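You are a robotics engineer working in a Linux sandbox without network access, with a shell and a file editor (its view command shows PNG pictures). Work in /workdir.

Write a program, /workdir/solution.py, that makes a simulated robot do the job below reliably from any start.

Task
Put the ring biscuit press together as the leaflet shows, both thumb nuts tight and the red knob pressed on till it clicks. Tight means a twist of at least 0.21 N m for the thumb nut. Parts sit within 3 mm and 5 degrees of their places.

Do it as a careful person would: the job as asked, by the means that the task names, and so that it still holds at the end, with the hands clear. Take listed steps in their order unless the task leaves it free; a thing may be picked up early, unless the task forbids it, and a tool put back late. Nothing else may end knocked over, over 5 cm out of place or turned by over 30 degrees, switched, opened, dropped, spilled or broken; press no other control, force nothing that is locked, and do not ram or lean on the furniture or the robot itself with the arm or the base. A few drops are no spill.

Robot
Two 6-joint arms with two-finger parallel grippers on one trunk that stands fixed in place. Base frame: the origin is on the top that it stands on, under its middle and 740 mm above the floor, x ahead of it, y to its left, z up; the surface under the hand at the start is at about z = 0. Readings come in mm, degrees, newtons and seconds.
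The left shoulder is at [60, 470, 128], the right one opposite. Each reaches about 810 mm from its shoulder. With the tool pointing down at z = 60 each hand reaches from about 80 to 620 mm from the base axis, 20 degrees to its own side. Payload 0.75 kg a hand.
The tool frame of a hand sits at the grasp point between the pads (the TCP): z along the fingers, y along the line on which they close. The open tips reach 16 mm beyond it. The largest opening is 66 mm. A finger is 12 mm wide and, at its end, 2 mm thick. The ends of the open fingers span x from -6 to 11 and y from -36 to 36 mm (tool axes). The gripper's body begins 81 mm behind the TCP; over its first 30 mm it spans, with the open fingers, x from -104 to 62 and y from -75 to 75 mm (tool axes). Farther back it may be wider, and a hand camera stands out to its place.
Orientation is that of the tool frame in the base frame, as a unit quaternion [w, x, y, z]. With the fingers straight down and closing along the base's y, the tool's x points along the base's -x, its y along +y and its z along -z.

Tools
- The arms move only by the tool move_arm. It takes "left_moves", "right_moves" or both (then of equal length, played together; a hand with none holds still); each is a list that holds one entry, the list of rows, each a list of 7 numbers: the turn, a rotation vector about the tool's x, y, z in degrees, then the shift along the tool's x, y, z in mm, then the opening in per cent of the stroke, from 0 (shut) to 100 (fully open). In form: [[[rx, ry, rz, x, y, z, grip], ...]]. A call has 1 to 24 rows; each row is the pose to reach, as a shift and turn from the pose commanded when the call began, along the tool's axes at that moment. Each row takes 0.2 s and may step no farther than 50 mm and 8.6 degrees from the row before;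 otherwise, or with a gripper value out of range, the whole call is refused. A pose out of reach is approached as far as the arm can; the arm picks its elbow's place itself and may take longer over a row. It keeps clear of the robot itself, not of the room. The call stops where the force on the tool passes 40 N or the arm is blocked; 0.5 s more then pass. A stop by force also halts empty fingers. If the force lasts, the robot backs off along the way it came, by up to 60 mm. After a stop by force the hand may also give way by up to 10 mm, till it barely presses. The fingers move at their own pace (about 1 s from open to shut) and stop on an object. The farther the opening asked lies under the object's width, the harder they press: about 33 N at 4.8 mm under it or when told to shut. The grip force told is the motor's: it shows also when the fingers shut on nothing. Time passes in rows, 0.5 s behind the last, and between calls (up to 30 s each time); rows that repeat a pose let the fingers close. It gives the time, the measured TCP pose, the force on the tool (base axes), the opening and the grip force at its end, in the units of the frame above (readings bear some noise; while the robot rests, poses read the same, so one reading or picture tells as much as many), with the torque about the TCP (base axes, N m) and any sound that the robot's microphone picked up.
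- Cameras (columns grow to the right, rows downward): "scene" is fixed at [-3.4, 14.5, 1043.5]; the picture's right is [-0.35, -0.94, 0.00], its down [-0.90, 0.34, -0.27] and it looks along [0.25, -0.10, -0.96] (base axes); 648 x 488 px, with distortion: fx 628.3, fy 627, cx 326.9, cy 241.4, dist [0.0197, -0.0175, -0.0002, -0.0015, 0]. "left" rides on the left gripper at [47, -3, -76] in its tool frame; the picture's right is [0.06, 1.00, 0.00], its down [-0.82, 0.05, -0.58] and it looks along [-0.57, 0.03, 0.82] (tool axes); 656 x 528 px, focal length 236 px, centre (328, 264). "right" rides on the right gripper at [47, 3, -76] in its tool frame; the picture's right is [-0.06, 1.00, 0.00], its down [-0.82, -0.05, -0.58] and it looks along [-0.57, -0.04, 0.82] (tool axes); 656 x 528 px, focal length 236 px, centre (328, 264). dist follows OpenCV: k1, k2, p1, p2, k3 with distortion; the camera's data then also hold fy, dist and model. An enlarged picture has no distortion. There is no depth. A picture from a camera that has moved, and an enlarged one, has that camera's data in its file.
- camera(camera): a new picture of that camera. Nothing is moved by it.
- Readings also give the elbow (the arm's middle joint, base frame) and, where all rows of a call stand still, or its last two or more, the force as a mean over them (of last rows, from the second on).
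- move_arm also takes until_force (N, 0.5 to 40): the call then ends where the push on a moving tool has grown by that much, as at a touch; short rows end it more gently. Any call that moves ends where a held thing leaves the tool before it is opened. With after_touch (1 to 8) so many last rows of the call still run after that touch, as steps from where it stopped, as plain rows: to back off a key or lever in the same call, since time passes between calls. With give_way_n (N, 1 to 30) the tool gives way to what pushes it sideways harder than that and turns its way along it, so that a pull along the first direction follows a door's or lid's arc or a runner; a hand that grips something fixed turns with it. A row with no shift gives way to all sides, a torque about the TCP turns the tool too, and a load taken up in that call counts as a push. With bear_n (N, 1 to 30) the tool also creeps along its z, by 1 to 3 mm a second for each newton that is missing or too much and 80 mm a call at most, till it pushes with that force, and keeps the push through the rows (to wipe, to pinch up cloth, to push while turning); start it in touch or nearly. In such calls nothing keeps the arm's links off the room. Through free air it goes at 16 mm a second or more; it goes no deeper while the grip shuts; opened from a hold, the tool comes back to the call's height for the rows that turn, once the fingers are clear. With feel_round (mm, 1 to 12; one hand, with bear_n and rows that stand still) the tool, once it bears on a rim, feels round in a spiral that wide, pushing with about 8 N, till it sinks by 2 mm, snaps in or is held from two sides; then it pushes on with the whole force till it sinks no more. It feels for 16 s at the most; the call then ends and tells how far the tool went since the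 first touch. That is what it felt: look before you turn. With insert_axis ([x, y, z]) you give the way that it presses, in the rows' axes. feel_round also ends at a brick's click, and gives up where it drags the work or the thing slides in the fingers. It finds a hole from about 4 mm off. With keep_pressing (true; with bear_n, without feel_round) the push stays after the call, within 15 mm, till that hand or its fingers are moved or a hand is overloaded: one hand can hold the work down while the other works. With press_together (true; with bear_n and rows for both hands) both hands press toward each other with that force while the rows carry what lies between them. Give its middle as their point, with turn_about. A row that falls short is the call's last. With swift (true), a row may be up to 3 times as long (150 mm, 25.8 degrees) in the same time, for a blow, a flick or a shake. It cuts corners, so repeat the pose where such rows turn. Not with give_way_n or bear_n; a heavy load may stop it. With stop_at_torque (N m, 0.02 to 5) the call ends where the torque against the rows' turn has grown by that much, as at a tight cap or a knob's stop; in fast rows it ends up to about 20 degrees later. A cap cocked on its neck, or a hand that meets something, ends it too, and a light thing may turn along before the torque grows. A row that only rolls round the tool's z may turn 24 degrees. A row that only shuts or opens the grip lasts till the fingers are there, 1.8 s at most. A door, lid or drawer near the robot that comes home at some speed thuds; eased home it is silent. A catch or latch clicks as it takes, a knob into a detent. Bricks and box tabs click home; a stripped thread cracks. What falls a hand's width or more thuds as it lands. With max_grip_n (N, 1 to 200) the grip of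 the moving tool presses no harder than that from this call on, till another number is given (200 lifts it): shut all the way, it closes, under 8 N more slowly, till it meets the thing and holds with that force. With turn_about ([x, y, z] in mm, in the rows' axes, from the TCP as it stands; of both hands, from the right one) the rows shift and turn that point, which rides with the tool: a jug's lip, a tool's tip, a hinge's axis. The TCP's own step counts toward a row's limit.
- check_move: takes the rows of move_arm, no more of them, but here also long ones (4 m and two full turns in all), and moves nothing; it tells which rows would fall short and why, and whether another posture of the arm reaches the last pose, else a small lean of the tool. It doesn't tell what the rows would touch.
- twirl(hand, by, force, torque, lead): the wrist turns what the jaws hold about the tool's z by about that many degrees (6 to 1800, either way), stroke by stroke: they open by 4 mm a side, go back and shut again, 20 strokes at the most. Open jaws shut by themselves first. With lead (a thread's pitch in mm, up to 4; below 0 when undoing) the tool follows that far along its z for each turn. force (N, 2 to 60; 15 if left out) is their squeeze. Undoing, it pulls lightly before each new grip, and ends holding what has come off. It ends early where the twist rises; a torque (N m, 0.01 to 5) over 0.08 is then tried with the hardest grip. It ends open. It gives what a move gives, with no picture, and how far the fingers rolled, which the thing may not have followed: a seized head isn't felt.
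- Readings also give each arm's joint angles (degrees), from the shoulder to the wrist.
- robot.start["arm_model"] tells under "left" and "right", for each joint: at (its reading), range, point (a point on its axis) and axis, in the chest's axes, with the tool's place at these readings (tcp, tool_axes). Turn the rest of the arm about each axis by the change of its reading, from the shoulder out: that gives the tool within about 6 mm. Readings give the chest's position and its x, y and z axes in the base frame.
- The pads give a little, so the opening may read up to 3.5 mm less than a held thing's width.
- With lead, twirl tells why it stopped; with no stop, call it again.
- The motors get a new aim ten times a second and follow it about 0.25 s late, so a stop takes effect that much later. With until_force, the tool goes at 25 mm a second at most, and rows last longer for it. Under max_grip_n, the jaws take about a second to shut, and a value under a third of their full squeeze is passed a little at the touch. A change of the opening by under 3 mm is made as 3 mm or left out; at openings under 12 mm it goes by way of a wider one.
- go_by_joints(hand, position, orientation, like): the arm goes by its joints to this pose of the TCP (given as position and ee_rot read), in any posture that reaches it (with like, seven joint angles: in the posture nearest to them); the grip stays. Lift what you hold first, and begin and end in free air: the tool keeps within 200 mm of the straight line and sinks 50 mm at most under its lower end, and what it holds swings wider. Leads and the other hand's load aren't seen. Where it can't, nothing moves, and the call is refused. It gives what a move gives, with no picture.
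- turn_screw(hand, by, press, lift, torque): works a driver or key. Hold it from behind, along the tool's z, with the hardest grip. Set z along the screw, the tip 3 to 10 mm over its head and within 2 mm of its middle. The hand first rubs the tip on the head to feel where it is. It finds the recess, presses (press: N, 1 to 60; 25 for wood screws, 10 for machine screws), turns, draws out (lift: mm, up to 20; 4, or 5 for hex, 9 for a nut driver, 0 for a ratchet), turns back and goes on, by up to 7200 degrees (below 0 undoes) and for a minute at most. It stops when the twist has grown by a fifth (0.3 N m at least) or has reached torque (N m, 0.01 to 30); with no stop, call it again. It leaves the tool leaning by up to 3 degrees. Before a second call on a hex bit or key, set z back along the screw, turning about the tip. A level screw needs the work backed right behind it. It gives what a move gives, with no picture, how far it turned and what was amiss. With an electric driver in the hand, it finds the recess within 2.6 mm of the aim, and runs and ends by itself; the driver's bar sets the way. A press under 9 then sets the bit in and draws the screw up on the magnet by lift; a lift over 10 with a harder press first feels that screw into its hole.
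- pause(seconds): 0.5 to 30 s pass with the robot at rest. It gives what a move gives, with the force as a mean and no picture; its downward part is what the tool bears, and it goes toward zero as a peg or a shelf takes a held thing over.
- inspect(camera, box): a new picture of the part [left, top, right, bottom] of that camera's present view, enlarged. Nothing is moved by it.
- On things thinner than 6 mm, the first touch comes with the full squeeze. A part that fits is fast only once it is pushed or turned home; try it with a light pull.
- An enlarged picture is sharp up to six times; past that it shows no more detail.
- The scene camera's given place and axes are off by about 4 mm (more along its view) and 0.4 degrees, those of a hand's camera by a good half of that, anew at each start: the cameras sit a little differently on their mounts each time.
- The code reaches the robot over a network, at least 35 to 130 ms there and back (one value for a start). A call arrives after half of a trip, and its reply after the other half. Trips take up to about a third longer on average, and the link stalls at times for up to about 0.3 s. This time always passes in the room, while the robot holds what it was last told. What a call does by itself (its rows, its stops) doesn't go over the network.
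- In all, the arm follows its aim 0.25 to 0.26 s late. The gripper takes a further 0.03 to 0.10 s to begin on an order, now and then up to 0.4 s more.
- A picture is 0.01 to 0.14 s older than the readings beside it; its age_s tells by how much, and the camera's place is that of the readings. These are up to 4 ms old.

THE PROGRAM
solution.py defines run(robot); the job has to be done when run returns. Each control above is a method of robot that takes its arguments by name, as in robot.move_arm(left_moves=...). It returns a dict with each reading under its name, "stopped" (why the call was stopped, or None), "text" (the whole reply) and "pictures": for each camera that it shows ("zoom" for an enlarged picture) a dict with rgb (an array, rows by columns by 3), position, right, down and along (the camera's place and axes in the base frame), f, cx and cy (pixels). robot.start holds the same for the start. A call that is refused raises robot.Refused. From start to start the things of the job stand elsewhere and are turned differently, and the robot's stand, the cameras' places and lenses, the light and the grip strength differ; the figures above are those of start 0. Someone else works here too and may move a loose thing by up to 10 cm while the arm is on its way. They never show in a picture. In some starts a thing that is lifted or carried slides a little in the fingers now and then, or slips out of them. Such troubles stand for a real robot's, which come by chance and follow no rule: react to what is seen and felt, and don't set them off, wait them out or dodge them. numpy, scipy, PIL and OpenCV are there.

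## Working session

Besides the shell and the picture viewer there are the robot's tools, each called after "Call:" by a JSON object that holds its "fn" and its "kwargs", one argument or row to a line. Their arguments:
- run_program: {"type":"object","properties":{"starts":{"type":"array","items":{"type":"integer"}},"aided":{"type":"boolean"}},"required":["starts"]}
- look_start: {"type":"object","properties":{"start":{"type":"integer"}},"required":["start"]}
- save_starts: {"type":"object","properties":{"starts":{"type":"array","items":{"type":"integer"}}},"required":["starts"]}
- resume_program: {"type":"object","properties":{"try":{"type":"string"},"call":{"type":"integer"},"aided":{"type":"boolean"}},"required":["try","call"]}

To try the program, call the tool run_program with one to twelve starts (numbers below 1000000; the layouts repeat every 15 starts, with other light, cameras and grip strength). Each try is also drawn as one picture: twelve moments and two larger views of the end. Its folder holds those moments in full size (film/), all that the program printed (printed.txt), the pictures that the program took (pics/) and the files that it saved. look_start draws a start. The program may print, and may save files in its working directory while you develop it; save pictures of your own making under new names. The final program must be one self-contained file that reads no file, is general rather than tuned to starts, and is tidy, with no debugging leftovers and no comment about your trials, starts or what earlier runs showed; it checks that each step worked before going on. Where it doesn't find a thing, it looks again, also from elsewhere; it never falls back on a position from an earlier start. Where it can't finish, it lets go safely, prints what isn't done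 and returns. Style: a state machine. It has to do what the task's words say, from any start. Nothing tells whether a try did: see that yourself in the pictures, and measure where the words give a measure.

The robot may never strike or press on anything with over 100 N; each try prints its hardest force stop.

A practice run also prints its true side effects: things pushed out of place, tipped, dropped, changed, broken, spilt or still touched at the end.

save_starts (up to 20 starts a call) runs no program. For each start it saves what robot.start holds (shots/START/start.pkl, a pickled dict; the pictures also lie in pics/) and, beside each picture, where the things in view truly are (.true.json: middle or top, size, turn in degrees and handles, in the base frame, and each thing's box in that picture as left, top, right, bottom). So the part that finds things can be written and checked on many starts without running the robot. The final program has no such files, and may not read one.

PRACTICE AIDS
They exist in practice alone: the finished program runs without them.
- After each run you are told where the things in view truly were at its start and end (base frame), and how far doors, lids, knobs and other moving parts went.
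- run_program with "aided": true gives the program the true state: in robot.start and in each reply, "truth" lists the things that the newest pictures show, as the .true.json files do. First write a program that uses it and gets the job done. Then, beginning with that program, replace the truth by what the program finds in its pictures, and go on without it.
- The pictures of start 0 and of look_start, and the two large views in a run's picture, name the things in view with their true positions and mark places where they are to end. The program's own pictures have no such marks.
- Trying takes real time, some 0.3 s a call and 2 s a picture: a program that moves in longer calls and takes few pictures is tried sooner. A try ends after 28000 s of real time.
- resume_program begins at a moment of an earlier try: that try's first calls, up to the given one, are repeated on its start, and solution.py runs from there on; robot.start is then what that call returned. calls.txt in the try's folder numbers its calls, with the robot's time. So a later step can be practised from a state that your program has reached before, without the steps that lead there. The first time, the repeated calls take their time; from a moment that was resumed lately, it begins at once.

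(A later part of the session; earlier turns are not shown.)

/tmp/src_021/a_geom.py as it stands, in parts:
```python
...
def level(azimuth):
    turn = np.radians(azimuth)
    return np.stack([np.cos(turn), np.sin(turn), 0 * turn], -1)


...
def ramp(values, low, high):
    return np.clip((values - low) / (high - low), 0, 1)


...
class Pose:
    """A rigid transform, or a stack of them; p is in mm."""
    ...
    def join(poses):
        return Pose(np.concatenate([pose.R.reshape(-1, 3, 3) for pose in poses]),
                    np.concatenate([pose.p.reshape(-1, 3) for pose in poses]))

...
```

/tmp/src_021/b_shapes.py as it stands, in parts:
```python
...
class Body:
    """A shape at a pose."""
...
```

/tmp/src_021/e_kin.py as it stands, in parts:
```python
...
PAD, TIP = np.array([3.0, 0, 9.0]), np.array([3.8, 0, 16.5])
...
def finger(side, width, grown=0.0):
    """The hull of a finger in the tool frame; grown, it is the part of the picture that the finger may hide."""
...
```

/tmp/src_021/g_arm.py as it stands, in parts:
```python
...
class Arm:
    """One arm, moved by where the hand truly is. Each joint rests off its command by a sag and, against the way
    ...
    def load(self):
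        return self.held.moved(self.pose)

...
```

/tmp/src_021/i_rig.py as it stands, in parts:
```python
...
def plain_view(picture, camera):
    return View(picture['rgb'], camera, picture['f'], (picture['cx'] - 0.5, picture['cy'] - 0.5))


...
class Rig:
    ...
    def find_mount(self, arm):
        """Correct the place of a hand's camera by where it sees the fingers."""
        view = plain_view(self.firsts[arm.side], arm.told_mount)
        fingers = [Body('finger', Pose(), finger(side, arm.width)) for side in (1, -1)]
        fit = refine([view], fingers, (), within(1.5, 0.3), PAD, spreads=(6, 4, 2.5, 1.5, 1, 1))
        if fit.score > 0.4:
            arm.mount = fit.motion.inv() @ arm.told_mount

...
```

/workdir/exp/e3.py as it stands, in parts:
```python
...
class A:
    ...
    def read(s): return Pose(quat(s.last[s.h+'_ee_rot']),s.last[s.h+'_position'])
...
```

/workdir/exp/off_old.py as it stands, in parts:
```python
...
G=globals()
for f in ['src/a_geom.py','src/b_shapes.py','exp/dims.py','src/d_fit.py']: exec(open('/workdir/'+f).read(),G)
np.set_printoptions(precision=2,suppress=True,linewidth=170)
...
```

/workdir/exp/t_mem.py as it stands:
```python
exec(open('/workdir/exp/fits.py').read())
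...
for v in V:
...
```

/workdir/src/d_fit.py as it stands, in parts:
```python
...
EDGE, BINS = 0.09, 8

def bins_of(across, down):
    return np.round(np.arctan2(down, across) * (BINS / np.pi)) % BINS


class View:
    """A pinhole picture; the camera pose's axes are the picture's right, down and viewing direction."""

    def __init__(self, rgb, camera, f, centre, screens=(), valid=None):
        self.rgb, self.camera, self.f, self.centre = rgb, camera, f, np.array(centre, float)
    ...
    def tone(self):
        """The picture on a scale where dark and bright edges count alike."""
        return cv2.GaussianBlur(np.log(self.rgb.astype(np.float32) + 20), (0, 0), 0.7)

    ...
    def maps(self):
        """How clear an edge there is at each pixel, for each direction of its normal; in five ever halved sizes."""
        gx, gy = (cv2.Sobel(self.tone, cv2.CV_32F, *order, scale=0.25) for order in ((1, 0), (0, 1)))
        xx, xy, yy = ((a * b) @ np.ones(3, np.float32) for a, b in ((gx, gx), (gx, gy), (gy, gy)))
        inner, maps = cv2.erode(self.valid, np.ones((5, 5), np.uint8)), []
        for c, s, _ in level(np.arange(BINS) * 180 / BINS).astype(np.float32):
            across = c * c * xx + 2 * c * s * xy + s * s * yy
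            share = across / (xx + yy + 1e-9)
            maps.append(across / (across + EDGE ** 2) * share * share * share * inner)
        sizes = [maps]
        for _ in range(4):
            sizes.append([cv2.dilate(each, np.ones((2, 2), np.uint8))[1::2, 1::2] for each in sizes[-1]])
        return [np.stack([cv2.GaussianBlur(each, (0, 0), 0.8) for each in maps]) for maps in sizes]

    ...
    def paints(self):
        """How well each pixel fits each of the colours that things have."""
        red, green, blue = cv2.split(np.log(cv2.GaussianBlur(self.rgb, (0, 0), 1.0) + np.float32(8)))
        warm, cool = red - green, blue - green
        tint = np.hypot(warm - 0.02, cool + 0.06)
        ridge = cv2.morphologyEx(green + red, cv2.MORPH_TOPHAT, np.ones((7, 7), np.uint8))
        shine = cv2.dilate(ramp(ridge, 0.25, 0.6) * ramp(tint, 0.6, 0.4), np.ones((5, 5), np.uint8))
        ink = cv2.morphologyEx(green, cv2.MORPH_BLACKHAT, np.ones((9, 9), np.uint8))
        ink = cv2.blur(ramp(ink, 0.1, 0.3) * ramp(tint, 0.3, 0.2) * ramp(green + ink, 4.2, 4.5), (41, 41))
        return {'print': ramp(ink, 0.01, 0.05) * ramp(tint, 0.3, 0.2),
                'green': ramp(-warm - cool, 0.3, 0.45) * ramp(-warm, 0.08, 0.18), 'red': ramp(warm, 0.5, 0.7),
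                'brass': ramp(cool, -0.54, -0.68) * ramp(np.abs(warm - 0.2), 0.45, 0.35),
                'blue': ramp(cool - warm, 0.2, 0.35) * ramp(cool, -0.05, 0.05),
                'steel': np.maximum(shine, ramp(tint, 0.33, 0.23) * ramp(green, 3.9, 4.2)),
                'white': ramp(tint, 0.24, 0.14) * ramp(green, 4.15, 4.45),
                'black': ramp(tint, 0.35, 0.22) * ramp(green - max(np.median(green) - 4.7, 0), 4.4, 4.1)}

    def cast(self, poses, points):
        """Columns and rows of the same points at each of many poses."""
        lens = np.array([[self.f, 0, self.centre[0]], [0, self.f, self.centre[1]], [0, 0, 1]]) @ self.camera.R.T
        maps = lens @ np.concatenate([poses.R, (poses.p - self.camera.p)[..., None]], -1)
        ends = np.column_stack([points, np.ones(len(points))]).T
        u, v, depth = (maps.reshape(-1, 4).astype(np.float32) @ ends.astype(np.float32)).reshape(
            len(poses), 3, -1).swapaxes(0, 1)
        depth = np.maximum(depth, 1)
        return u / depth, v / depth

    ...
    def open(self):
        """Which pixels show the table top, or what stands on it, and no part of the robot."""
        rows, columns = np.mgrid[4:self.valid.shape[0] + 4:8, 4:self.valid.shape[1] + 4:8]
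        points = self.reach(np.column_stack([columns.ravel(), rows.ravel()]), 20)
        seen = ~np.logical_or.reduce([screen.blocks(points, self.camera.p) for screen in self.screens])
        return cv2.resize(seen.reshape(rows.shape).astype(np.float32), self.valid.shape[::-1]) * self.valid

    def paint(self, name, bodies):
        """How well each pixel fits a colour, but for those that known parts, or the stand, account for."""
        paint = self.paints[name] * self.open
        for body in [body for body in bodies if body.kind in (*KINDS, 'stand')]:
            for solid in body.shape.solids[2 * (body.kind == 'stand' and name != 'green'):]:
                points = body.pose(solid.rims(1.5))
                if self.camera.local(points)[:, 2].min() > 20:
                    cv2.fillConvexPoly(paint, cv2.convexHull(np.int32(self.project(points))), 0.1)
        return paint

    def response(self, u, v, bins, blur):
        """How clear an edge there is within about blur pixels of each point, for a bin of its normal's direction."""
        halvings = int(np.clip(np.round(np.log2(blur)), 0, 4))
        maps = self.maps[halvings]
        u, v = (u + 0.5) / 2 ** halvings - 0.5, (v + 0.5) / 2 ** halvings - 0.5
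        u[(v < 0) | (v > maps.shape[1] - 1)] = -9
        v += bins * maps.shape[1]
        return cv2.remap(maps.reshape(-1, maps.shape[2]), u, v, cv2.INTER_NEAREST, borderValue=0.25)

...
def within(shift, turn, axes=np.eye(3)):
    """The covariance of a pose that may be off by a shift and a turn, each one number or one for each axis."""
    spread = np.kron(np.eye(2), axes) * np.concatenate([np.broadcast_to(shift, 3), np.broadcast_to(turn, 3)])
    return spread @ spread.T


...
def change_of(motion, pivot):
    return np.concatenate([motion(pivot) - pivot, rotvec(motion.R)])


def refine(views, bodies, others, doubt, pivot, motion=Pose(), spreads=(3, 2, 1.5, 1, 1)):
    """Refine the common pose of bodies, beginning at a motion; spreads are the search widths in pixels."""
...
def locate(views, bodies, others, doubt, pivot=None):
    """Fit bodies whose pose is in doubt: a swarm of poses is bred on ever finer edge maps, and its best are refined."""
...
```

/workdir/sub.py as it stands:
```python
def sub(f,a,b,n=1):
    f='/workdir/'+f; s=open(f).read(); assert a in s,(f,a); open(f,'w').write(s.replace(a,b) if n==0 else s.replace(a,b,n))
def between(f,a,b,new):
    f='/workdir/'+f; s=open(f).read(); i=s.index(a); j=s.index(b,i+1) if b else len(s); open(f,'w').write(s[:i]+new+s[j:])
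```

```bash
cd /workdir && sed -n 296,338p src/x_job.py; cat exp/t_mem.py; cat exp/fits.py; cat src/y_dev.py; cat exp/trace.py; cat lg.sh
```

```text
            arm.grip(gape(part.kind, 16))
            arm.line(grip.pick.shifted(-APPROACH * grip.pick.axis))
            raise Trouble('the fingers did not close on the %s' % part.kind)
        planned = arm.pose.inv() @ grip.pick
        arm.held = part.at((planned @ grip.in_hand).shifted(-Y * planned(PAD)[1]))
        world.loose.remove(part)
        if part.kind == 'sleeve' and abs(part.pose.axis[2]) > 0.99 and 48 < part.middle[2] < 56:
            world.others.append(Body('peg', Pose(p=flat(part.middle) + 6 * Z)))
        return self.lift

    def lift(self):
        """Lift the part straight up, off the posts if it is on them; under an arm's foot, draw it out first."""
        arm, load = self.arm, self.arm.load
        kind, balls = KINDS[load.kind], filling(load)
        height = APPROACH
        if self.world.on_stand(load) and load.pose.p[2] > kind.seat - 5:
            height = max(height, kind.seat + kind.gates[0] + HOVER - load.pose.p[2])
        for foot in FIXTURES[-2:]:
            overlap = 12 - np.min(foot.distance(flat(balls[:, :3]) + 50 * Z) - balls[:, 3])
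            if overlap > 0:
                arm.line(arm.pose.shifted(6 * Z))
                arm.line(arm.pose.shifted(3 * Z + overlap * unit(flat(load.middle - foot.middle))))
        if arm.line(arm.pose.shifted(Z * height)) or not arm.holding:
            raise Trouble('the %s did not come up' % load.kind)
        return self.check_hold

    def check_hold(self):
        """See how the part sits in the fingers before it is carried."""
        self.see_load()
        self.attempts = 0
        return self.carry

    def see_load(self, views=None):
        """Fit the held part in pictures. It may have slid down between the pads, or swung about them."""
        arm, others = self.arm, self.world.bodies
        views = views or [self.rig.snap(arm, np.vstack([corners(arm.load), corners(arm.load) - 20 * Z]), 15)]
        tool, across, load = arm.pose, arm.pose.R[:, 1], arm.load
        pads = tool([(3, side * arm.width / 2, z) for side in (1, -1) for z in (-8, 3, 14)])
        slides = [Pose(p=slide * (across * across[2] - Z)) for slide in range(7, 50, 7)]
        slides = [slide for slide in slides if load.moved(slide).distance(pads).min() < 7]
        fit = locate(views, [load], others, within(2.5, 5), tool(PAD))
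        fit = relocate(views, load, others, within((4, 2, 4), (3, 7, 3), tool.R), slides, fit)
        if fit.score < 0.55:
exec(open('/workdir/exp/fits.py').read())
import resource
print('start',rss())
V=[unbare(pickle.load(open(f,'rb'))) for f in sorted(glob.glob('/workdir/runs/%s/stock_00[123]*.pkl'%sys.argv[1]))]
print([v.rgb.shape for v in V],rss())
for v in V:
    v.tone; print('tone',rss()); v.maps; print('maps',rss()); v.paints; print('paints',rss()); v.open; print('open',rss())
w=World(); f=find(V[:1],'stand',w); w.stand=f.grounded(w); print('stand',rss()); t=time.process_time()
j=Job.__new__(Job); j.world=w; G['_take_stock'](j,V); print('stock',rss(),time.process_time()-t); print([describe(b) for b in w.bodies])
# helpers to replay saved fits
exec(open('/workdir/exp/ck.py').read())
G['DEV']['quiet']=1
def unbare(d):
    rgb=cv2.imdecode(d['jpg'],cv2.IMREAD_COLOR); valid=cv2.imdecode(d['valid'],0)
    S=[Body('finger',Pose(s[0],s[1]),Hull(s[2],beyond=-10)) if len(s)==3 else Balls(*s) for s in d['screens']]
    v=View(rgb,Pose(d['R'],d['p']),d['f'],d['c'],S+[b for b in FIXTURES if b.distance(d['p'])>60],valid); v.who=d['who']; v.tag=d['tag']; return v
def loadfit(path):
    d=pickle.load(open(path,'rb')); mk=lambda B:[Body(k,Pose(R,p)) for k,R,p in B]
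    V=[unbare(v) for v in d['views']]; B=mk(d['bodies']); O=mk(d['others'])
    if any(o.kind=='stand' for o in O) is False: pass
    return types.SimpleNamespace(views=V,bodies=B,others=O,motion=Pose(*d['motion']),score=d['score'],a=d['a'])
def world_of(O):
    w=World()
    for i,b in enumerate(O):
        if b.kind=='stand': w.stand=b
        elif b.kind not in KINDS: w.others.append(b)
        elif w.stand and w.on_stand(b) and angle(b.pose.axis,Z)<4 and abs(b.pose.p[2]-KINDS[b.kind].seat)<9: w.placed[(b.kind,i)]=b
        else: w.loose.append(b)
    return w
# ---------------------------------------------------------------- DEV ONLY
import pickle, time, os, sys, traceback, functools, base64, zlib
np.set_printoptions(precision=2, suppress=True, linewidth=200)
DEV = dict(n=0, calls=0, clock=0.0, t0=time.time(), truth=None, state='')
NAMES = {'press stand': 'stand', 'catch dish': 'dish', 'wide yoke': 'yoke', 'die cup': 'cup', 'ring die': 'die', 'dough barrel': 'barrel', 'plunger': 'plunger',
         'spacer sleeve': 'sleeve', 'narrow bridge': 'bridge', 'thumb nut': 'nut', 'palm knob': 'knob', 'draining board': 'board', 'peg board': 'board', 'press leaflet': 'leaflet'}
def log(*a):
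    with open('log.txt', 'a') as f: print('[%d %.0fs %.0f]' % (DEV['calls'], DEV['clock'], time.time() - DEV['t0']), *a, file=f)
_call = Rig.call
def call(self, name, **kw):
    r = _call(self, name, **kw); DEV['calls'] += 1
    if 'clock' in r: DEV['clock'] = r['clock']
    if r.get('truth'): DEV['truth'] = r['truth']
    if name != 'inspect':
        with open('moves.txt', 'a') as f: print(DEV['calls'], DEV['state'], {k: v for k, v in kw.items() if 'moves' not in k}, [len(v[0]) for k, v in kw.items() if 'moves' in k], r['text'].replace('\n', ' | '), file=f)
        if r['stopped']: log('STOPPED', r['stopped'])
        for k in r:
            if 'sound' in k or 'heard' in k:
                if r[k]: log('SOUND', k, r[k])
    return r
Rig.call = call
_send = Arm.send
def send(self, commands, *a, **kw):
    q0, s0, t0 = self.q.copy(), joints_for(self.shoulder, self.sent), DEV['clock']
    s = _send(self, commands, *a, **kw)
    with open('ctl.pkl', 'ab') as f: pickle.dump(dict(side=self.side, q0=q0, s0=s0, rows=joints_for(self.shoulder, commands), q=self.q.copy(), F=self.force, T=self.torque, t0=t0, t=DEV['clock'], stopped=s, held=self.held and self.held.kind, state=DEV['state'], kw=kw, lag=self.lag.copy()), f)
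    return s
Arm.send = send
_follow = Arm.follow
def follow(self, rows, *a, **kw):
    s = _follow(self, rows, *a, **kw); T = rows[-1]
    log('   move', self.side[0], len(rows), 'to', T(PAD), 'err', self.pose(PAD) - T(PAD), rotvec(self.pose.R @ T.R.T), 'F', self.force, 'w %.1f' % self.width)
    return s
Arm.follow = follow
_snap = Rig.snap
def snap(self, arm, *a, **kw):
    DEV['truth'] = None
    v = _snap(self, arm, *a, **kw); DEV['n'] += 1; v.tag = DEV['n']; v.who = arm.side if arm else 'scene'
    T = DEV['truth']; T = T['things'] if isinstance(T, dict) else T or []
    for t in T: DEV.setdefault('known', {}).setdefault(NAMES.get(t['name']), []).append((DEV['calls'], t))
    return v
Rig.snap = snap
def overlay(view, bodies, others):
    im = (255 * (view.rgb[:, :, ::-1] / 255.) ** 0.75).astype(np.uint8).copy()
    for u in view.outline(bodies, others, step=7)[1]: cv2.circle(im, (int(u[0] * 16), int(u[1] * 16)), 14, (255, 0, 255), -1, cv2.LINE_AA, 4)
    return im
def bare(v):
    return dict(jpg=cv2.imencode('.jpg', v.rgb, [cv2.IMWRITE_JPEG_QUALITY, 98, cv2.IMWRITE_JPEG_SAMPLING_FACTOR, cv2.IMWRITE_JPEG_SAMPLING_FACTOR_444])[1], valid=cv2.imencode('.png', v.valid)[1], R=v.camera.R, p=v.camera.p, f=v.f, c=v.centre, screens=[(s.pose.R, s.pose.p, s.shape.hull.points) if isinstance(s, Body) else (s.centres, s.radii) for s in v.screens if not any(s is b for b in FIXTURES)], tag=v.tag, who=v.who)
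_locate = locate
def locate(views, bodies, others=(), *a, **kw):
    f = _locate(views, bodies, others, *a, **kw)
    if not views or not hasattr(views[0], 'tag') or DEV.get('quiet'): return f
    moved = [b.moved(f.motion) for b in bodies]; c = f.pivot if f.pivot is not None else bodies[0].middle
    name = 'f%03d_%s_%s' % (views[0].tag, DEV['state'], bodies[0].kind)
    log('  fit', name, [v.who for v in views], 'score %.2f n %d' % (f.score, f.count), 'shift', f.motion(c) - c, 'turn', rotvec(f.motion.R), 'sd', None if f.doubt is None else np.sqrt(np.diag(f.doubt)))
    T = [t for n, t in DEV.get('known', {}).get(bodies[0].kind, []) if n > DEV['calls'] - len(views) - 1]
    if T and bodies[0].kind != 'stand':
        t = min(T, key=lambda t: norm(t['centre'] - moved[0].middle)); log('      truth', t['centre'], 'tilt', t['tilt'], 'yaw', t['yaw'], 'mine-truth', moved[0].middle - t['centre'], 'tilt %.1f' % angle(moved[0].pose.axis, Z))
    cv2.imwrite(name + '.jpg', np.hstack([cv2.resize(overlay(v, moved, others), (int(v.rgb.shape[1] * 528 / v.rgb.shape[0]), 528)) for v in views]))
    pk = lambda B: [(b.kind, b.pose.R, b.pose.p) for b in B if b.kind in SHAPES]
    pickle.dump(dict(views=[bare(v) for v in views], bodies=pk(bodies), others=pk(others), a=a, kw=kw, motion=(f.motion.R, f.motion.p), score=f.score), open(name + '.pkl', 'wb'))
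    return f
_learn = ArmModel.learn
def learn(self, q, fit):
    T = fit.motion.inv() @ self.true(q)
    with open('model.pkl', 'ab') as f: pickle.dump((self.shoulder, q, T.R, T.p, fit.pivot, fit.doubt), f)
    _learn(self, q, fit)
ArmModel.learn = learn
def truth_body(t):
    k = NAMES[t['name']]; b = Body(k, Pose()); R = about(Z, t['yaw'] + (90 if k == 'leaflet' else 0))
    if k in ('stand', 'board', 'leaflet'): return b.at(Pose(R, [*t['centre'][:2], 0]))
    return b.at(Pose(R, np.array(t['centre']) - R @ b.centre))
class Saver(pickle.Pickler):
    def persistent_id(self, o):
        if o is DEV.get('robot'): return ('robot',)
        if isinstance(o, type) and o.__name__ in globals() and globals()[o.__name__] is o and o.__name__ != 'Rotation': return ('class', o.__name__)
        if isinstance(o, (Shape, Hull)):
            for k, s in SHAPES.items():
                if o is s: return ('shape', k)
class Loader(pickle.Unpickler):
    def persistent_load(self, i): return DEV['robot'] if i[0] == 'robot' else globals()[i[1]] if i[0] == 'class' else SHAPES[i[1]]
def describe(b):
    return '%s %s tilt %.0f' % (b.kind, b.middle.round(), angle(b.pose.axis, Z))
def against_truth(world):
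    out = []
    for b in world.bodies:
        T = [t for n, t in DEV.get('known', {}).get(b.kind, [])]
        t = min(T, key=lambda t: norm(t['centre'] - b.middle), default=None)
        out.append(describe(b) + ('' if t is None or b.kind not in KINDS else ' (e%.0f t%.0f)' % (norm(t['centre'] - b.middle), t.get('tilt', 0))))
    log('  world:', '; '.join(out))
_take_stock = Job.take_stock
def take_stock(self, views):
    _take_stock(self, views); against_truth(self.world)
    for v in views:
        if not hasattr(v, 'tag'): continue
        im = v.rgb[:, :, ::-1].copy()
        for b in self.world.bodies:
            for u in v.outline([b], [o for o in self.world.bodies if o is not b], 4)[1]: cv2.circle(im, (int(u[0]), int(u[1])), 1 + im.shape[1] // 1000, (255, 0, 255), -1)
        cv2.imwrite('stock_%03d_%s.jpg' % (v.tag, v.who), im)
        pickle.dump(bare(v), open('stock_%03d_%s.pkl' % (v.tag, v.who), 'wb'))
Job.take_stock = take_stock
def quietly(fn):
    def w(*a, **kw):
        DEV['quiet'] = DEV.get('quiet', 0) + 1
        try: return fn(*a, **kw)
        finally: DEV['quiet'] -= 1
    return w
_find, _weigh = quietly(find), weigh
def find(views, kind, *a, **kw):
    f = _find(views, kind, *a, **kw)
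    log('  find', kind, None if f is None else '%s q %.2f g %.1f %s' % (describe(f.body), f.quality, f.gain, getattr(f.view, 'who', '')))
    return f
def weigh(views, body, *a, **kw):
    f = (_weigh if len(views) == 1 else quietly(_weigh))(views, body, *a, **kw)
    if not DEV.get('quiet'): log('  weigh', describe(f.body), 'q %.2f g %.1f' % (f.quality, f.gain))
    return f
def traced(name):
    fn = getattr(Job, name)
    @functools.wraps(fn)
    def w(self, *a):
        DEV['state'] = name; log('STATE', name, self.step)
        if name in CHECKPOINTS:
            with open('ck_%03d_%s.pkl' % (DEV['calls'], name), 'wb') as f: Saver(f).dump(self)
        try: r = fn(self, *a)
        except Trouble as e: log('TROUBLE', name, e); raise
        except Exception: log('FAULT', traceback.format_exc()); raise
        if name == 'choose' and r == self.reach:
            g = self.grip; put = g.target @ g.in_hand.inv()
            log('  plan', describe(g.part), g.arm.side, 'seat' if g.goal.seat else 'ASIDE tilt %.0f' % angle(g.target.axis, Z), 'cost %.1f' % g.cost, 'pad', g.in_hand.local(PAD), 'lean %.0f' % angle(g.in_hand.axis, -Z), 'pick q', joints_for(g.arm.shoulder, g.pick).round(), 'put q', joints_for(g.arm.shoulder, put).round(), 'at', g.target.p)
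        if name in ('align', 'check_hold') and self.arm.held: log('  in hand: pad', self.arm.held.pose.local(PAD), 'axis', self.arm.held.pose.axis)
        if name in ('verify',) and self.step in self.world.placed: b = self.world.placed[self.step]; log('  placed', self.world.stand.pose.local(b.pose.p), 'tilt %.1f' % angle(b.pose.axis, Z))
        if name == 'reach_nut': t = self.turning; log('  turning', t.arm.side, 'lean', t.lean, 'first', t.first, 'arc', t.arc)
        if name in ('spin', 'tighten'): log('  turned', self.turned[self.step], 'twist %.2f' % self.twist(), np.array(self.twists))
        return r
    setattr(Job, name, w)
_pass_gate = Job.pass_gate
def pass_gate(self, gate, offset):
    r = _pass_gate(self, gate, offset); log('  gate', gate, 'offset', offset, 'height %.1f' % self.height(), r); return r
Job.pass_gate = pass_gate
CHECKPOINTS = ('choose', 'carry', 'reach_nut', 'press_knob', 'tighten', 'recover', 'survey', 'align')
for _n in 'rise survey audit back_out search choose tick_off reach inspect_part grasp lift check_hold carry set_aside put_down align insert verify reach_nut spin tighten check_nut press_knob recover finish'.split(): traced(_n)
def run(robot):
    DEV['robot'] = robot
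    try:
        if 'RESUME' in globals():
            job = Loader(open(RESUME, 'rb')).load(); DEV['calls'] = int(os.path.basename(RESUME).split('_')[1])
            job.rise = getattr(job, globals().get('RESUME_AT') or os.path.basename(RESUME)[:-4].split('_', 2)[2])
        else: job = Job(robot)
        job.run()
    except Exception:
        log(traceback.format_exc()); print(traceback.format_exc()[-600:])
    log('END cpu %.0f' % time.process_time())
#!/bin/bash
# compact log: ./lg.sh file-or-run-prefix [extra regex to drop]
f=$1; [ -f "$f" ] || f=$(ls runs/$1*/log.txt)
grep -h -v -E "    move [lr]|STATE (reach |grasp|check_hold|carry|lift|inspect_part|verify|choose|insert|tick_off|spin|align)|${2:-XXXX}" $f | sed -E 's/ sd \[.*//; s/ +/ /g; s/\[ /[/g; s/ \]/]/g; s/^\[([0-9]+) [0-9]+s ([0-9]+)\]/\1 \2/; s/([0-9])\.([] ])/\1\2/g' | cut -c1-${W:-190}
```

```bash
cd /workdir && cat src/d_search.py; grep -n "maps\|paints\|\.tone\|\.open\b\|\.paint(" src/*.py | grep -v "^src/d_fit"
```

```text
# ---------------------------------------------------------------- finding things

PAINTS = {'stand': 'green', 'leaflet': 'print', 'board': 'blue', 'knob': 'red', 'cup': 'brass', 'yoke': 'white',
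          'bridge': 'green', 'dish': 'white', 'plunger': 'white', 'sleeve': 'black', 'die': 'black', 'nut': 'brass',
          'barrel': 'steel'}
PAINTED_UP_TO = {'stand': 19, 'plunger': 15}
TABLE_LOW, TABLE_HIGH = np.array([-10, -600]), np.array([760, 640])


def evenly(rows, count):
    return rows[np.linspace(0, len(rows) - 1, count).astype(int)]


def mean_at(paint, u, v):
    return cv2.remap(paint, u, v, cv2.INTER_NEAREST, borderValue=0.2).mean(1)


class Sketch:
    """The points by which a thing is known: within its coloured part, on its edges and just outside its outline.
    The barrel mirrors what is round it, so it is known by its bright rim."""

    def __init__(self, kind):
        self.kind, self.body = kind, Body(kind, Pose())
        self.turned = kind in KINDS and not KINDS[kind].plate
        shape, self.top = self.body.shape, PAINTED_UP_TO.get(kind, np.inf)
        points = np.random.default_rng(0).uniform(shape.low, shape.high, (20000, 3))
        points = points[shape.distance(points) < -0.6]
        self.weight, self.inner = points.mean(0), points[points[:, 2] < self.top][:28]
        if kind == 'barrel':
            self.inner[:20] = 19.1 * level(np.arange(20) * 18) + 87.5 * Z
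        rims = np.vstack([shape.edges(eye, self.body.radius / 4)[0] for eye in 900 * unit([[1, 1, 1], [-1, -1, -1]])])
        self.rims = rims[np.unique(np.argmax(rims @ unit(np.random.default_rng(0).normal(size=(120, 3))).T, 0))]

    @lru_cache(None)
    def seen_from(self, polar, azimuth):
        """Edge points, points a step along the edge from them and points outside; and the edges' length in radii."""
        shape = self.body.shape
        eye = self.body.centre + about(Z, azimuth) @ about(Y, polar) @ Z * max(400, 3 * self.body.radius)
        points, tangents, outs = shape.edges(eye, self.body.radius / 20)
        shown = np.flatnonzero(~shape.blocks(points + 0.25 * outs, eye - points))
        outer = (points + outs * (3 + self.body.radius / 25))[points[:, 2] <= self.top]
        outer = outer[~shape.blocks(np.tile(eye, (len(outer), 1)), 2 * (outer - eye))]
        chosen = evenly(shown, 64)
        return np.vstack([points[chosen], (points + 0.3 * tangents)[chosen], evenly(outer, 24)]), len(shown) / 20

    def marks(self, view, poses):
        """Columns and rows of those points for each pose, and the edges' lengths."""
        eyes = poses.inv()(view.camera.p) - self.body.centre
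        azimuths, step = heading(eyes), 6 if self.turned else 15
        if self.turned:
            poses, azimuths = poses @ Pose(about(Z, azimuths)), 0 * azimuths
        keys = angle(eyes, Z) // step * 1000 + (azimuths + 7.5) % 360 // 15
        u, v = np.zeros((2, len(poses), 152), np.float32)
        lengths = np.zeros(len(poses))
        for key in np.unique(keys):
            group = keys == key
            points, lengths[group] = self.seen_from((key // 1000 + 0.5) * step, key % 1000 * 15)
            u[group], v[group] = view.cast(poses[group], points)
        return u, v, lengths

    def likeness(self, view, paint, poses, blur):
        """How well each pose fits a picture, with blur mm of leeway at the edges."""
        u, v, lengths = self.marks(view, poses)
        bins = bins_of(v[:, :64] - v[:, 64:128], u[:, 64:128] - u[:, :64])
        edges = view.response(u[:, :64], v[:, :64], bins, blur / view.scale(np.median(poses.p, 0))).mean(1)
        colour = mean_at(paint, *view.cast(poses, self.inner)) - 0.7 * mean_at(paint, u[:, 128:], v[:, 128:])
        return (edges - 0.15) * (lengths / 10) ** 0.3 + colour * 0.5

    def rotations(self, random, count):
        """Ways in which the thing may stand or lie. The leaflet faces the robot."""
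        tilts, span = np.zeros(count), 50 if self.kind == 'leaflet' else 180
        if self.turned:
            tilts = random.choice([0, 180, 90], count, p=[0.7, 0.1, 0.2])
            tilts = np.where(random.random(count) < 0.5, tilts, random.uniform(0, 125, count))
        elif self.kind in KINDS:
            tilts = random.uniform(0, 35, count) * (random.random(count) < 0.2)
        roll = random.choice([0, 0, 0, 90], count) * (self.kind == 'bridge')
        return about(Z, random.uniform(-span, span, count)) @ about(Y, tilts) @ about(X, roll)

    def rested(self, poses, world):
        """The poses raised or lowered till the thing lies on what is under it, and how likely it is to stay so.
        The dish is too squat to stay on its side."""
        rims = (poses.R.reshape(-1, 3) @ self.rims.T).reshape(len(poses), 3, -1) + poses.p[..., None]
        gaps = rims[:, 2] - (world.ground(rims[:, 0], rims[:, 1]) if self.kind in KINDS else 0)
        lowest = gaps.min(1, keepdims=True)
        touching = gaps < lowest + 2.5
        for leaflet in [body for body in world.others if body.kind == 'leaflet']:
            near = leaflet.distance(poses.p) < 2 * self.body.radius
            touching[near] |= np.abs(leaflet.distance(rims[near].swapaxes(1, 2) - lowest[near, None] * Z)) < 9
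        levers = rims[:, :2] - poses(self.weight)[:, :2, None]
        overhang = np.max([np.where(touching, way[0] * levers[:, 0] + way[1] * levers[:, 1], 99).min(1)
                           for way in level(TURNS[::3])], 0)
        upright = np.abs(poses.axis[:, 2]) if self.kind in ('barrel', 'sleeve') else poses.axis[:, 2]
        odds = 0.55 + 0.35 * ramp(overhang, 16, 1) + 0.1 * ramp(upright, 0.97, 0.995)
        return poses.shifted(-lowest * Z), odds * np.where((np.abs(upright) < 0.85) & (self.kind == 'dish'), 0.75, 1)


sketch_of = lru_cache(None)(Sketch)


class Find:
    """A thing as fitted in a picture. quality tells how well it fits there; gain also counts how much it explains,
    and how likely it is to lie so. A part that is up on the press is seen against the press, and may lie any way."""

    def __init__(self, view, body, world, fit):
        self.body = body = body.moved(fit.motion)
        self.view, sketch, poses = view, sketch_of(body.kind), Pose.join([body.pose])
        seen = sketch.inner[~view.hidden(body.pose(sketch.inner), world.bodies)]
        self.quality = self.gain = 0.0
        if len(seen) > 4 and fit.count:
            rested, odds = sketch.rested(poses, world)
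            aloft = body.kind in KINDS and body.pose.p[2] > rested.p[0, 2] + 15 and world.on_stand(body)
            paint = view.paint(PAINTS[body.kind], world.loose if aloft else world.bodies)
            u, v, lengths = sketch.marks(view, poses)
            shown = ramp(fit.count * max(5 * view.scale(body.middle), 0.5) / (lengths[0] * body.radius), 0, 0.7)
            inside, outside = mean_at(paint, *view.cast(poses, seen))[0], mean_at(paint, u[:, 128:], v[:, 128:])[0]
            self.quality = fit.score * fit.count / (fit.count + 6) * ramp(inside, 0.1, 0.7) * shown ** 0.5
            self.quality *= 1 - 0.8 * outside * (body.kind != 'barrel' and not aloft)
            behind, eye = view.reach(view.project(body.pose(seen)), 0), view.camera.p
            printed = sum(other.blocks(behind, eye).mean() for other in world.others if other.kind == 'leaflet')
            chance = (0.28 + 0.1 * printed if body.kind in KINDS else 0.15) * shown
            self.gain = max((self.quality * max(odds[0], aloft) - chance) * fit.count ** 0.4, -1.2)

    def grounded(self, world):
        """The body slid along the line of sight: a part till it is not sunk, another thing till it stands level."""
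        body, sight = self.body, self.view.camera.p - self.body.middle
        if body.kind in KINDS:
            return body.at(body.pose.shifted(sight / sight[2] * sunk(body, world)))
        pivot = body.pose(Z * PAINTED_UP_TO.get(body.kind, body.centre[2]))
        pose = body.pose.turned(swing(body.pose.axis, Z), pivot)
        return body.at(pose.shifted(-sight / sight[2] * pose.p[2]))


def sunk(part, world):
    """How far a part seems to lie in what is under it."""
    return max(sketch_of(part.kind).rested(Pose.join([part.pose]), world)[0].p[0, 2] - part.pose.p[2], 0)


def seeds_of(view, contrast, kind, others, near, reach, random):
    """Lines of sight, each 1 mm down, to pixels that stand out by a thing's colour."""
    weights = np.maximum(contrast[::2, ::2], 0).ravel().astype(float) ** 3 + 1e-9
    rows, columns = np.divmod(random.choice(len(weights), 12000, p=weights / weights.sum()), contrast[0, ::2].size)
    points = view.reach(2.0 * np.column_stack([columns, rows]), 20)
    rays = (points - view.camera.p) / (view.camera.p[2] - 20)
    keep = np.all((points[:, :2] > TABLE_LOW) & (points[:, :2] < TABLE_HIGH), 1) & (contrast[2 * rows, 2 * columns] > 0.1)
    keep &= view.camera.local(points)[:, 2] < 2.2 * view.f
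    if near is not None:
        keep &= norm(np.cross(unit(rays), near - view.camera.p)) < reach + Body(kind, Pose()).radius
    lifted = points - rays * (75 if kind == 'barrel' else 0) * (random.random((len(rays), 1)) < 0.5)
    return rays[keep][~view.hidden(lifted[keep], others)]


def leaders(order, places, axes):
    """The first few in an order that differ in place or axis, at most five for one place."""
    chosen, crowd = [], np.zeros(len(places))
    while len(order) and len(chosen) < 36:
        chosen.append(order[0])
        near = norm(places[order] - places[order[0]]) < 1
        crowd[order[near]] += 1
        order = order[~(near & (norm(axes[order] - axes[order[0]]) < 1)) & (crowd[order] < 5)]
    return np.array(chosen)


def clash(body, other):
    """Whether one body lies deep in another."""
    if norm(body.middle - other.middle) > body.radius + other.radius or other.kind in ('board', 'peg'):
        return False
    sketch = sketch_of(body.kind)
    return np.mean(other.distance(body.pose(sketch.inner)) < 0.5) > 0.2 \
        or other.distance(body.pose(sketch.rims)).min() < -4 - other.radius / 25


def candidates(view, kind, world, near, reach):
    """Poses of a thing that fit a picture: a swarm is sown on pixels of its colour and bred."""
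    sketch, random, count = sketch_of(kind), np.random.default_rng(0), 24000
    paint = view.paint(PAINTS[kind], world.bodies)
    span = int(2 * sketch.body.radius / view.scale(300 * X if near is None else near)) | 1
    contrast = paint - 0.8 * cv2.blur(paint, (span, span)) * (kind in KINDS)
    rays = seeds_of(view, contrast, kind, world.bodies, near, reach, random)
    if len(rays) < 5:
        return []
    rays, R = rays[random.integers(len(rays), size=count)], sketch.rotations(random, count)
    marks = apply(R, sketch.inner[random.integers(len(sketch.inner), size=count)])
    heights = marks[:, 2] - (R[:, 2] @ sketch.rims.T).min(1) + 4
    swarm = Pose(R, view.camera.p + rays * (view.camera.p[2] - heights)[:, None] - marks)
    swarm = swarm[np.argsort(0.3 * random.random(count) - mean_at(contrast, *view.cast(swarm, sketch.inner)))[:7000]]
    for blur in np.geomspace(3 + sketch.body.radius / 15, max(0.8, 1.4 * view.scale(np.median(swarm.p, 0))), 7):
        swarm, odds = sketch.rested(swarm, world)
        middles = swarm(sketch.body.centre)
        scores = sketch.likeness(view, paint, swarm, blur) + 0.5 * odds
        scores -= 0 if near is None else norm(middles - near) > reach
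        best = leaders(np.argsort(-scores)[:3000], middles / (8 + sketch.body.radius / 3), swarm.axis / 0.35)
        elders, parents = swarm[best], best[(len(best) * random.random(1800) ** 2).astype(int)]
        sizes = blur * random.choice([0.4, 1, 2], (len(parents), 1))
        turns = random.normal(size=(len(parents), 3)) * np.degrees(sizes / sketch.body.radius)
        turns[:, :2] *= (random.random((len(parents), 1)) < 0.6) * (1 if sketch.turned else 0.3 * (kind in KINDS))
        young = swarm[parents].turned(rot(turns), middles[parents])
        swarm = Pose.join([elders, young.shifted(random.normal(size=turns.shape) * sizes * 0.6)])
    bodies, others = (Body(kind, elders[i]) for i in range(len(elders))), world.bodies + FIXTURES * (kind in KINDS)
    return list(islice((body for body in bodies if not any(clash(body, other) for other in others)), 7))


def weigh(views, body, world, doubt, first=None):
    """Fit a body in each picture, or in each but that of a first Find. Gives the best Find, with the gain of all."""
    finds = [first if first and view is first.view else Find(view, body, world, locate([view], [body], world.bodies, doubt))
             for view in views]
    best, total = max(finds, key=lambda each: each.gain), sum(each.gain for each in finds)
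    best.gain = total * 0.4 ** sum(ghost.kind == body.kind and norm(ghost.middle - body.middle) < 25
                                   for ghost in world.ghosts)
    return best


def find(views, kind, world, near=None, reach=np.inf):
    """Search pictures for a thing that the world doesn't hold yet, within reach of a point. What is found in one
    picture is tried in the others. Gives a Find, or None."""
    doubt, finds = within((4, 4, 3), 5 if kind in KINDS else (0.4, 0.4, 3)), []
    for view in views:
        fits = [(body, refine([view], [body], world.bodies, doubt, body.middle, spreads=(2.5, 1.5, 1)))
                for body in candidates(view, kind, world, near, reach)]
        found = sorted((Find(view, body, world, fit) for body, fit in fits), key=lambda each: -each.gain)
        for first in found[:3]:
            if first.gain > 0 and not any(alike(first.body, each.body) for each in finds):
                finds.append(weigh(views, first.body, world, doubt, first))
    return max((each for each in finds if each.gain > 0), key=lambda each: each.gain, default=None)


def alike(body, other):
    return norm(body.middle - other.middle) < 6 and angle(body.pose.axis, twin(other, body).axis) < 8


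def twin(part, like):
    """Of the poses in which a part looks the same, the one that is turned least from that of another."""
    kind, turns = KINDS.get(part.kind), [0 * Z]
    if kind and kind.reversible:
        turns += [180 * X, 180 * Y, 180 * Z]
    poses = part.pose @ Pose().turned(rot(turns), part.centre)
    return poses[np.argmin(poses.gap(like.pose)[1])]


src/d_search.py:113:            paint = view.paint(PAINTS[body.kind], world.loose if aloft else world.bodies)
src/d_search.py:176:    paint = view.paint(PAINTS[kind], world.bodies)
```

```bash
cd /workdir && export OMP_NUM_THREADS=1 OPENBLAS_NUM_THREADS=1 && python exp/t_mem.py 022_start41 2>&1 | cut -c1-400 && cat > /tmp/p1.py <<'EOF'
from sub import *
f='src/d_fit.py'
sub(f,'''def bins_of(across, down):
    return np.round(np.arctan2(down, across) * (BINS / np.pi)) % BINS
''','''def bins_of(across, down):
    return np.round(np.arctan2(down, across) * (BINS / np.pi)) % BINS


def packed(shares):
    """Shares from 0 to 1 as bytes, to keep large pictures small in memory."""
    return cv2.convertScaleAbs(shares, alpha=255)
''')
between(f,'''        gx, gy = (cv2.Sobel(self.tone''','''        sizes = [maps]''','''        xx, xy, yy = np.zeros((3, *self.valid.shape), np.float32)
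        for colour in range(3):
            gx, gy = (cv2.Sobel(self.tone[..., colour], cv2.CV_32F, *order, scale=0.25) for order in ((1, 0), (0, 1)))
            xx, xy, yy = xx + gx * gx, xy + gx * gy, yy + gy * gy
        inner, maps = cv2.erode(self.valid, np.ones((5, 5), np.uint8)), []
        for c, s, _ in level(np.arange(BINS) * 180 / BINS).astype(np.float32):
            across = c * c * xx + 2 * c * s * xy + s * s * yy
            share = across / (xx + yy + 1e-9)
            maps.append(packed(across / (across + EDGE ** 2) * share * share * share) * inner)
''')
EOF
cat sub.py
```

```text
start 79/79 MB
[(966, 1900, 3), (1045, 1298, 3), (1045, 1298, 3)] 105/105 MB
tone 148/148 MB
maps 417/445 MB
paints 418/445 MB
open 419/445 MB
tone 419/445 MB
maps 517/517 MB
paints 517/517 MB
open 517/517 MB
tone 517/517 MB
maps 636/636 MB
paints 636/636 MB
open 636/636 MB
stand 639/639 MB
stock 640/640 MB 81.56294905
['stand [264.  38. 100.] tilt 0', 'knob [ 271. -325.   25.] tilt 2', 'cup [ 200. -243.   20.] tilt 0', 'yoke [163. 247.  14.] tilt 1', 'bridge [273. 382.  14.] tilt 6', 'dish [ 200. -163.   18.] tilt 1', 'plunger [ 318. -140.   72.] tilt 1', 'sleeve [337. 342.  51.] tilt 179', 'sleeve [336. 282.  51.] tilt 179', 'die [ 187. -354.   21.] tilt 18', 'nut [382. 357.   8.] tilt 9', 'nut [379. 187.  11.
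def sub(f,a,b,n=1):
    f='/workdir/'+f; s=open(f).read(); assert a in s,(f,a); open(f,'w').write(s.replace(a,b) if n==0 else s.replace(a,b,n))
def between(f,a,b,new):
    f='/workdir/'+f; s=open(f).read(); i=s.index(a); j=s.index(b,i+1) if b else len(s); open(f,'w').write(s[:i]+new+s[j:])
```

```bash
cd /workdir && export OMP_NUM_THREADS=1 OPENBLAS_NUM_THREADS=1 && cat >> /tmp/p1.py <<'EOF'
between(f,'''        return {'print': ramp(ink''','''    def cast(self''','''        paints = {'print': ramp(ink, 0.01, 0.05) * ramp(tint, 0.3, 0.2),
                  'green': ramp(-warm - cool, 0.3, 0.45) * ramp(-warm, 0.08, 0.18), 'red': ramp(warm, 0.5, 0.7),
                  'brass': ramp(cool, -0.54, -0.68) * ramp(np.abs(warm - 0.2), 0.45, 0.35),
                  'blue': ramp(cool - warm, 0.2, 0.35) * ramp(cool, -0.05, 0.05),
                  'steel': np.maximum(shine, ramp(tint, 0.33, 0.23) * ramp(green, 3.9, 4.2)),
                  'white': ramp(tint, 0.24, 0.14) * ramp(green, 4.15, 4.45),
                  'black': ramp(tint, 0.35, 0.22) * ramp(green - max(np.median(green) - 4.7, 0), 4.4, 4.1)}
        return {name: packed(paint) for name, paint in paints.items()}

''')
sub(f,"paint = self.paints[name] * self.open\n","paint = self.paints[name] * self.open / np.float32(255)\n")
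sub(f,"cv2.INTER_NEAREST, borderValue=0.25)","cv2.INTER_NEAREST, borderValue=64) / np.float32(255)")
sub('src/i_rig.py','''        fit = refine([view], fingers, (), within(1.5, 0.3), PAD, spreads=(6, 4, 2.5, 1.5, 1, 1))
''','''        fits = [locate([view], fingers, (), within(shift, 0.3), PAD) for shift in (2.5, 4, 6)]
        fit = max(fits, key=lambda fit: fit.worth)
''')
EOF
PYTHONPATH=. python /tmp/p1.py && ./build.sh dev && python exp/t_mem.py 022_start41 2>&1 | cut -c1-600; ls exp/t_mount*; cat exp/ck.py; grep -n "def ramp" -A4 src/a_geom.py
```

```text
start 80/79 MB
[(966, 1900, 3), (1045, 1298, 3), (1045, 1298, 3)] 105/105 MB
tone 148/148 MB
maps 236/236 MB
paints 237/306 MB
open 253/306 MB
tone 253/306 MB
maps 267/306 MB
paints 268/329 MB
open 279/329 MB
tone 279/329 MB
maps 311/329 MB
paints 312/368 MB
open 323/368 MB
stand 325/368 MB
stock 326/368 MB 67.255205049
['stand [264.  38. 100.] tilt 0', 'knob [ 270. -326.   24.] tilt 1', 'cup [ 200. -243.   20.] tilt 0', 'yoke [163. 247.  14.] tilt 1', 'bridge [273. 380.  13.] tilt 2', 'dish [ 200. -163.   18.] tilt 1', 'plunger [ 318. -140.   72.] tilt 1', 'sleeve [336. 282.  51.] tilt 179', 'sleeve [337. 342.  51.] tilt 1', 'die [ 187. -354.   21.] tilt 18', 'nut [380. 188.  11.] tilt 40', 'nut [382. 357.   9.] tilt 8', 'barrel [ 355. -200.   52.] tilt 2', 'leaflet [537.   6. 132.] tilt 0', 'board [261. 267.   4.] tilt 0', 'board [ 260. -233.    4.] tilt 0']
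exp/t_mount.py
exp/t_mount2.py
exp/t_mount3.py
import sys,os,types,time,glob,pickle
os.makedirs('/tmp/ck',exist_ok=True); os.chdir('/tmp/ck')
mod=types.ModuleType('sol'); sys.modules['sol']=mod; G=mod.__dict__
exec(compile(open('/workdir/solution.py').read(),'/workdir/solution.py','exec'),G)
globals().update({k:v for k,v in G.items() if not k.startswith('__')})
DEV['robot']=None
def load(run,name): return Loader(open(sorted(glob.glob('/workdir/runs/%s/ck_%s*.pkl'%(run,name)))[0],'rb')).load()
def worst(world,arm,tool,width,skip=(),held=None,balls=None):
    c,r,m=arm_balls(arm.shoulder,Pose.join([tool]),width,held); s=((world.distances(c,skip,balls)-r)/m)[0]; i=np.argmin(s)
    b=min([b for b in world.bodies+FIXTURES if not any(b is o for o in skip)],key=lambda b:b.distance(c[0,i]))
    return 'slack %.2f room %.1f ball %s r%.0f at %s near %s %.1f'%(s[i],s[i]*m[i],tool.local(c[0,i]).round(),r[i],c[0,i].round(),b.kind,b.distance(c[0,i])-r[i])
70:def ramp(values, low, high):
71-    return np.clip((values - low) / (high - low), 0, 1)
72-
73-
74-def wrap(degrees):
```

```bash
cd /workdir && export OMP_NUM_THREADS=1 OPENBLAS_NUM_THREADS=1 && cat exp/t_mount3.py; ls shots | tr '\n' ' '; ls runs | tr '\n' ' '; df -h /workdir | tail -1
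```

```text
exec(open('/workdir/exp/fits.py').read())
import itertools
ims=[]; todo=[]
for r,i in(('022_start35',1),('022_start36',0),('022_start40',1)):
    rig=load(r,'002').rig; todo.append((rig.firsts[rig.arms[i].side],rig.arms[i]))
for n in(3,4,5):
    st=pickle.load(open(f'/workdir/shots/{n}/start.pkl','rb')); todo.append((st['pictures']['left'],Arm(None,'left',st)))
for pic,arm in todo:
    view=plain_view(pic,arm.told_mount); F=[Body('finger',Pose(),finger(s,arm.width)) for s in(1,-1)]
    for d in(within(4,0.3),within(6,0.4)):
        fit=locate([view],F,(),d,PAD); print('%.2f'%fit.score,change_of(fit.motion,PAD),end='  ')
    fits=[refine([view],F,(),within(4,0.4),PAD,Pose(p=s),spreads=(4,2.5,1.5,1,1)) for s in itertools.product((-5,-2.5,0,2.5,5),(-4,-2,0,2,4),(-3,0,3))]
    fit=max(fits,key=lambda f:f.score); print('grid %.2f'%fit.score,change_of(fit.motion,PAD))
    ims.append(cv2.resize(overlay(view,[f.moved(fit.motion) for f in F],[])[170:340,130:530],None,fx=1.6,fy=1.6))
cv2.imwrite('/workdir/view/m.png',np.vstack([np.hstack(ims[i:i+2]) for i in(0,2,4)]))
0 1 10 11 12 13 14 2 3 4 5 6 7 8 9 002_start1 003_start4 004_start4 005_start10 005_start2 006_start14 007_start14 008_start14 009_start7 010_start7 011_start7 012_start7 013_start7 014_start7 015_start0 015_start1 015_start10 015_start14 015_start2 015_start7 016_start7 017_start15 017_start16 017_start17 017_start18 018_start19 018_start20 018_start21 018_start23 018_start24 018_start25 018_start26 018_start28 019_start7 020_start12 020_start14 020_start7 020_start8 021_start30 021_start31 021_start32 021_start33 022_start34 022_start35 022_start36 022_start39 022_start40 022_start41 022_start43 022_start46 /dev/vda        252G  7.1G   75G   9% /
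```

```bash
cd /workdir && export OMP_NUM_THREADS=1 OPENBLAS_NUM_THREADS=1 && cat > exp/t_mount4.py <<'EOF'
exec(open('/workdir/exp/fits.py').read())
todo=[]
for r in sorted(glob.glob('/workdir/runs/02[12]_start*')):
    r=os.path.basename(r)
    try: rig=load(r,'0').rig
    except Exception as e: print(r,e); continue
    for arm in rig.arms:
        arm.width=65.9; todo.append((r,rig.firsts[arm.side],arm))
for n in range(15):
    st=pickle.load(open(f'/workdir/shots/{n}/start.pkl','rb'))
    for s in ('left','right'): todo.append((n,st['pictures'][s],Arm(None,s,st)))
for r,pic,arm in todo:
    view=plain_view(pic,arm.told_mount); F=[Body('finger',Pose(),finger(s,arm.width)) for s in(1,-1)]
    fits=[locate([view],F,(),within(d,0.3),PAD) for d in (2.5,4,6)]
    fit=max(fits,key=lambda f:f.worth)
    print(r,arm.side[0],' '.join('%.2f'%f.score for f in fits),change_of(fit.motion,PAD).round(1))
EOF
python exp/t_mount4.py
```

```text
021_start30 l 0.94 0.94 0.94 [ 0.5 -1.2 -0.5  0.   0.  -0. ]
021_start30 r 0.97 0.97 0.97 [-0.8  1.2 -1.9 -0.   0.   0. ]
021_start31 l 0.97 0.97 0.97 [ 0.1  0.3  0.2 -0.  -0.   0.1]
021_start31 r 0.97 0.97 0.97 [-2.1  1.7 -0.6 -0.   0.   0. ]
021_start32 l 0.97 0.97 0.97 [ 0.3 -0.3 -2.  -0.   0.   0.1]
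021_start32 r 0.97 0.97 0.97 [ 0.5  2.  -4.1  0.   0.  -0. ]
021_start33 l 0.91 0.92 0.92 [-1.4  0.4  2.2 -0.  -0.   0. ]
021_start33 r 0.96 0.97 0.97 [-0.9  0.3  1.4 -0.   0.   0. ]
022_start34 l 0.91 0.91 0.91 [-0.9  0.6 -1.1  0.   0.  -0. ]
022_start34 r 0.97 0.97 0.97 [-1.5  0.1 -1.5 -0.   0.   0. ]
022_start35 l 0.92 0.95 0.95 [ 2.6  1.1 -2.9 -0.   0.   0.1]
022_start35 r 0.48 0.98 0.98 [ 6.9  2.7 -7.5  0.   0.  -0.1]
022_start36 l 0.63 0.98 0.98 [-3.5  2.5  5.3  0.   0.  -0.1]
022_start36 r 0.97 0.97 0.97 [-0.8  0.6 -0.  -0.1  0.   0.1]
022_start39 l 0.95 0.96 0.96 [-0.7  1.2 -1.6 -0.1 -0.   0.1]
022_start39 r 0.98 0.98 0.98 [-0.9  1.4 -4.4  0.   0.  -0.1]
022_start40 l 0.95 0.95 0.95 [-1.9  2.1  2.  -0.1 -0.   0.2]
022_start40 r 0.87 0.89 0.90 [-4.5 -2.1 -0.3 -0.1  0.   0.2]
022_start41 l 0.98 0.99 0.99 [-1.6  0.4  1.7  0.  -0.   0. ]
022_start41 r 0.95 0.95 0.96 [ 0.9  0.9  2.2 -0.   0.   0.1]
022_start43 l 0.93 0.94 0.94 [-4.3  1.1  1.9 -0.   0.   0.1]
022_start43 r 0.93 0.93 0.94 [ 1.3 -3.2  1.5 -0.   0.   0. ]
022_start46 l 0.94 0.94 0.94 [ 1.3 -1.6  0.8 -0.   0.   0.1]
022_start46 r 0.92 0.95 0.95 [-3.8 -2.1  3.6 -0.1  0.   0.1]
0 l 0.96 0.96 0.96 [-0.2  0.2  1.   0.   0.  -0.1]
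0 r 0.96 0.96 0.97 [-1.7  0.2 -0.1 -0.   0.   0.1]
1 l 0.95 0.96 0.96 [ 0.5 -1.2  0.8 -0.  -0.   0.1]
1 r 0.93 0.97 0.97 [-3.  -1.9  4.   0.   0.  -0.1]
2 l 0.92 0.92 0.92 [-1.7 -3.3  1.3 -0.1  0.   0.1]
2 r 0.93 0.93 0.93 [ 0.2 -0.3 -1.5  0.   0.  -0. ]
3 l 0.87 0.93 0.93 [-3.8  1.1  4.  -0.  -0.   0.1]
3 r 0.95 0.95 0.95 [ 2.8  0.7 -2.5  0.1 -0.  -0.2]
4 l 0.80 0.88 0.91 [ 1.9 -0.6 -4.4 -0.1  0.   0.2]
4 r 0.95 0.95 0.95 [-0.1  2.2 -0.3 -0.1 -0.   0.2]
5 l 0.54 0.97 0.98 [ 2.9 -1.6 -8.7 -0.1 -0.   0.1]
5 r 0.97 0.97 0.97 [ 2.7 -0.7 -0.1 -0.1  0.   0.1]
6 l 0.93 0.94 0.94 [ 4.1  1.6 -3.2  0.  -0.  -0.1]
6 r 0.99 0.99 0.99 [ 0.3 -2.7  0.5 -0.  -0.   0. ]
7 l 0.98 0.98 0.98 [ 0.5 -0.9 -0.6 -0.  -0.   0.1]
7 r 0.98 0.98 0.98 [-0.2  1.4 -2.6 -0.   0.  -0. ]
8 l 0.95 0.95 0.95 [ 0.9  0.3 -1.2 -0.   0.   0.1]
8 r 0.96 0.97 0.97 [-1.4 -0.4  3.3 -0.   0.   0. ]
9 l 0.97 0.97 0.97 [-0.1 -0.5  0.3  0.  -0.  -0.1]
9 r 0.98 0.98 0.98 [ 1.3 -0.1 -0.5  0.  -0.  -0.1]
10 l 0.94 0.94 0.94 [ 0.5  1.9 -1.2 -0.  -0.   0.1]
10 r 0.98 0.98 0.99 [-1.4  0.5  3.4 -0.   0.   0. ]
11 l 0.91 0.91 0.91 [-2.  -0.2 -0.7 -0.   0.   0.1]
11 r 0.98 0.98 0.98 [-0.7 -2.2 -0.4  0.   0.  -0.1]
12 l 0.92 0.93 0.93 [-0.2 -0.3  1.3  0.   0.   0. ]
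12 r 0.91 0.91 0.92 [ 1.3  0.6 -1.   0.1  0.  -0.2]
13 l 0.95 0.95 0.95 [ 0.8 -0.6 -0.1  0.   0.   0. ]
13 r 0.97 0.97 0.97 [ 1.9 -0.1 -2.5  0.   0.  -0.1]
14 l 0.94 0.94 0.94 [ 0.4  0.5 -1.  -0.1  0.   0.1]
14 r 0.97 0.97 0.97 [ 0.5 -0.   0.4  0.   0.  -0. ]
```

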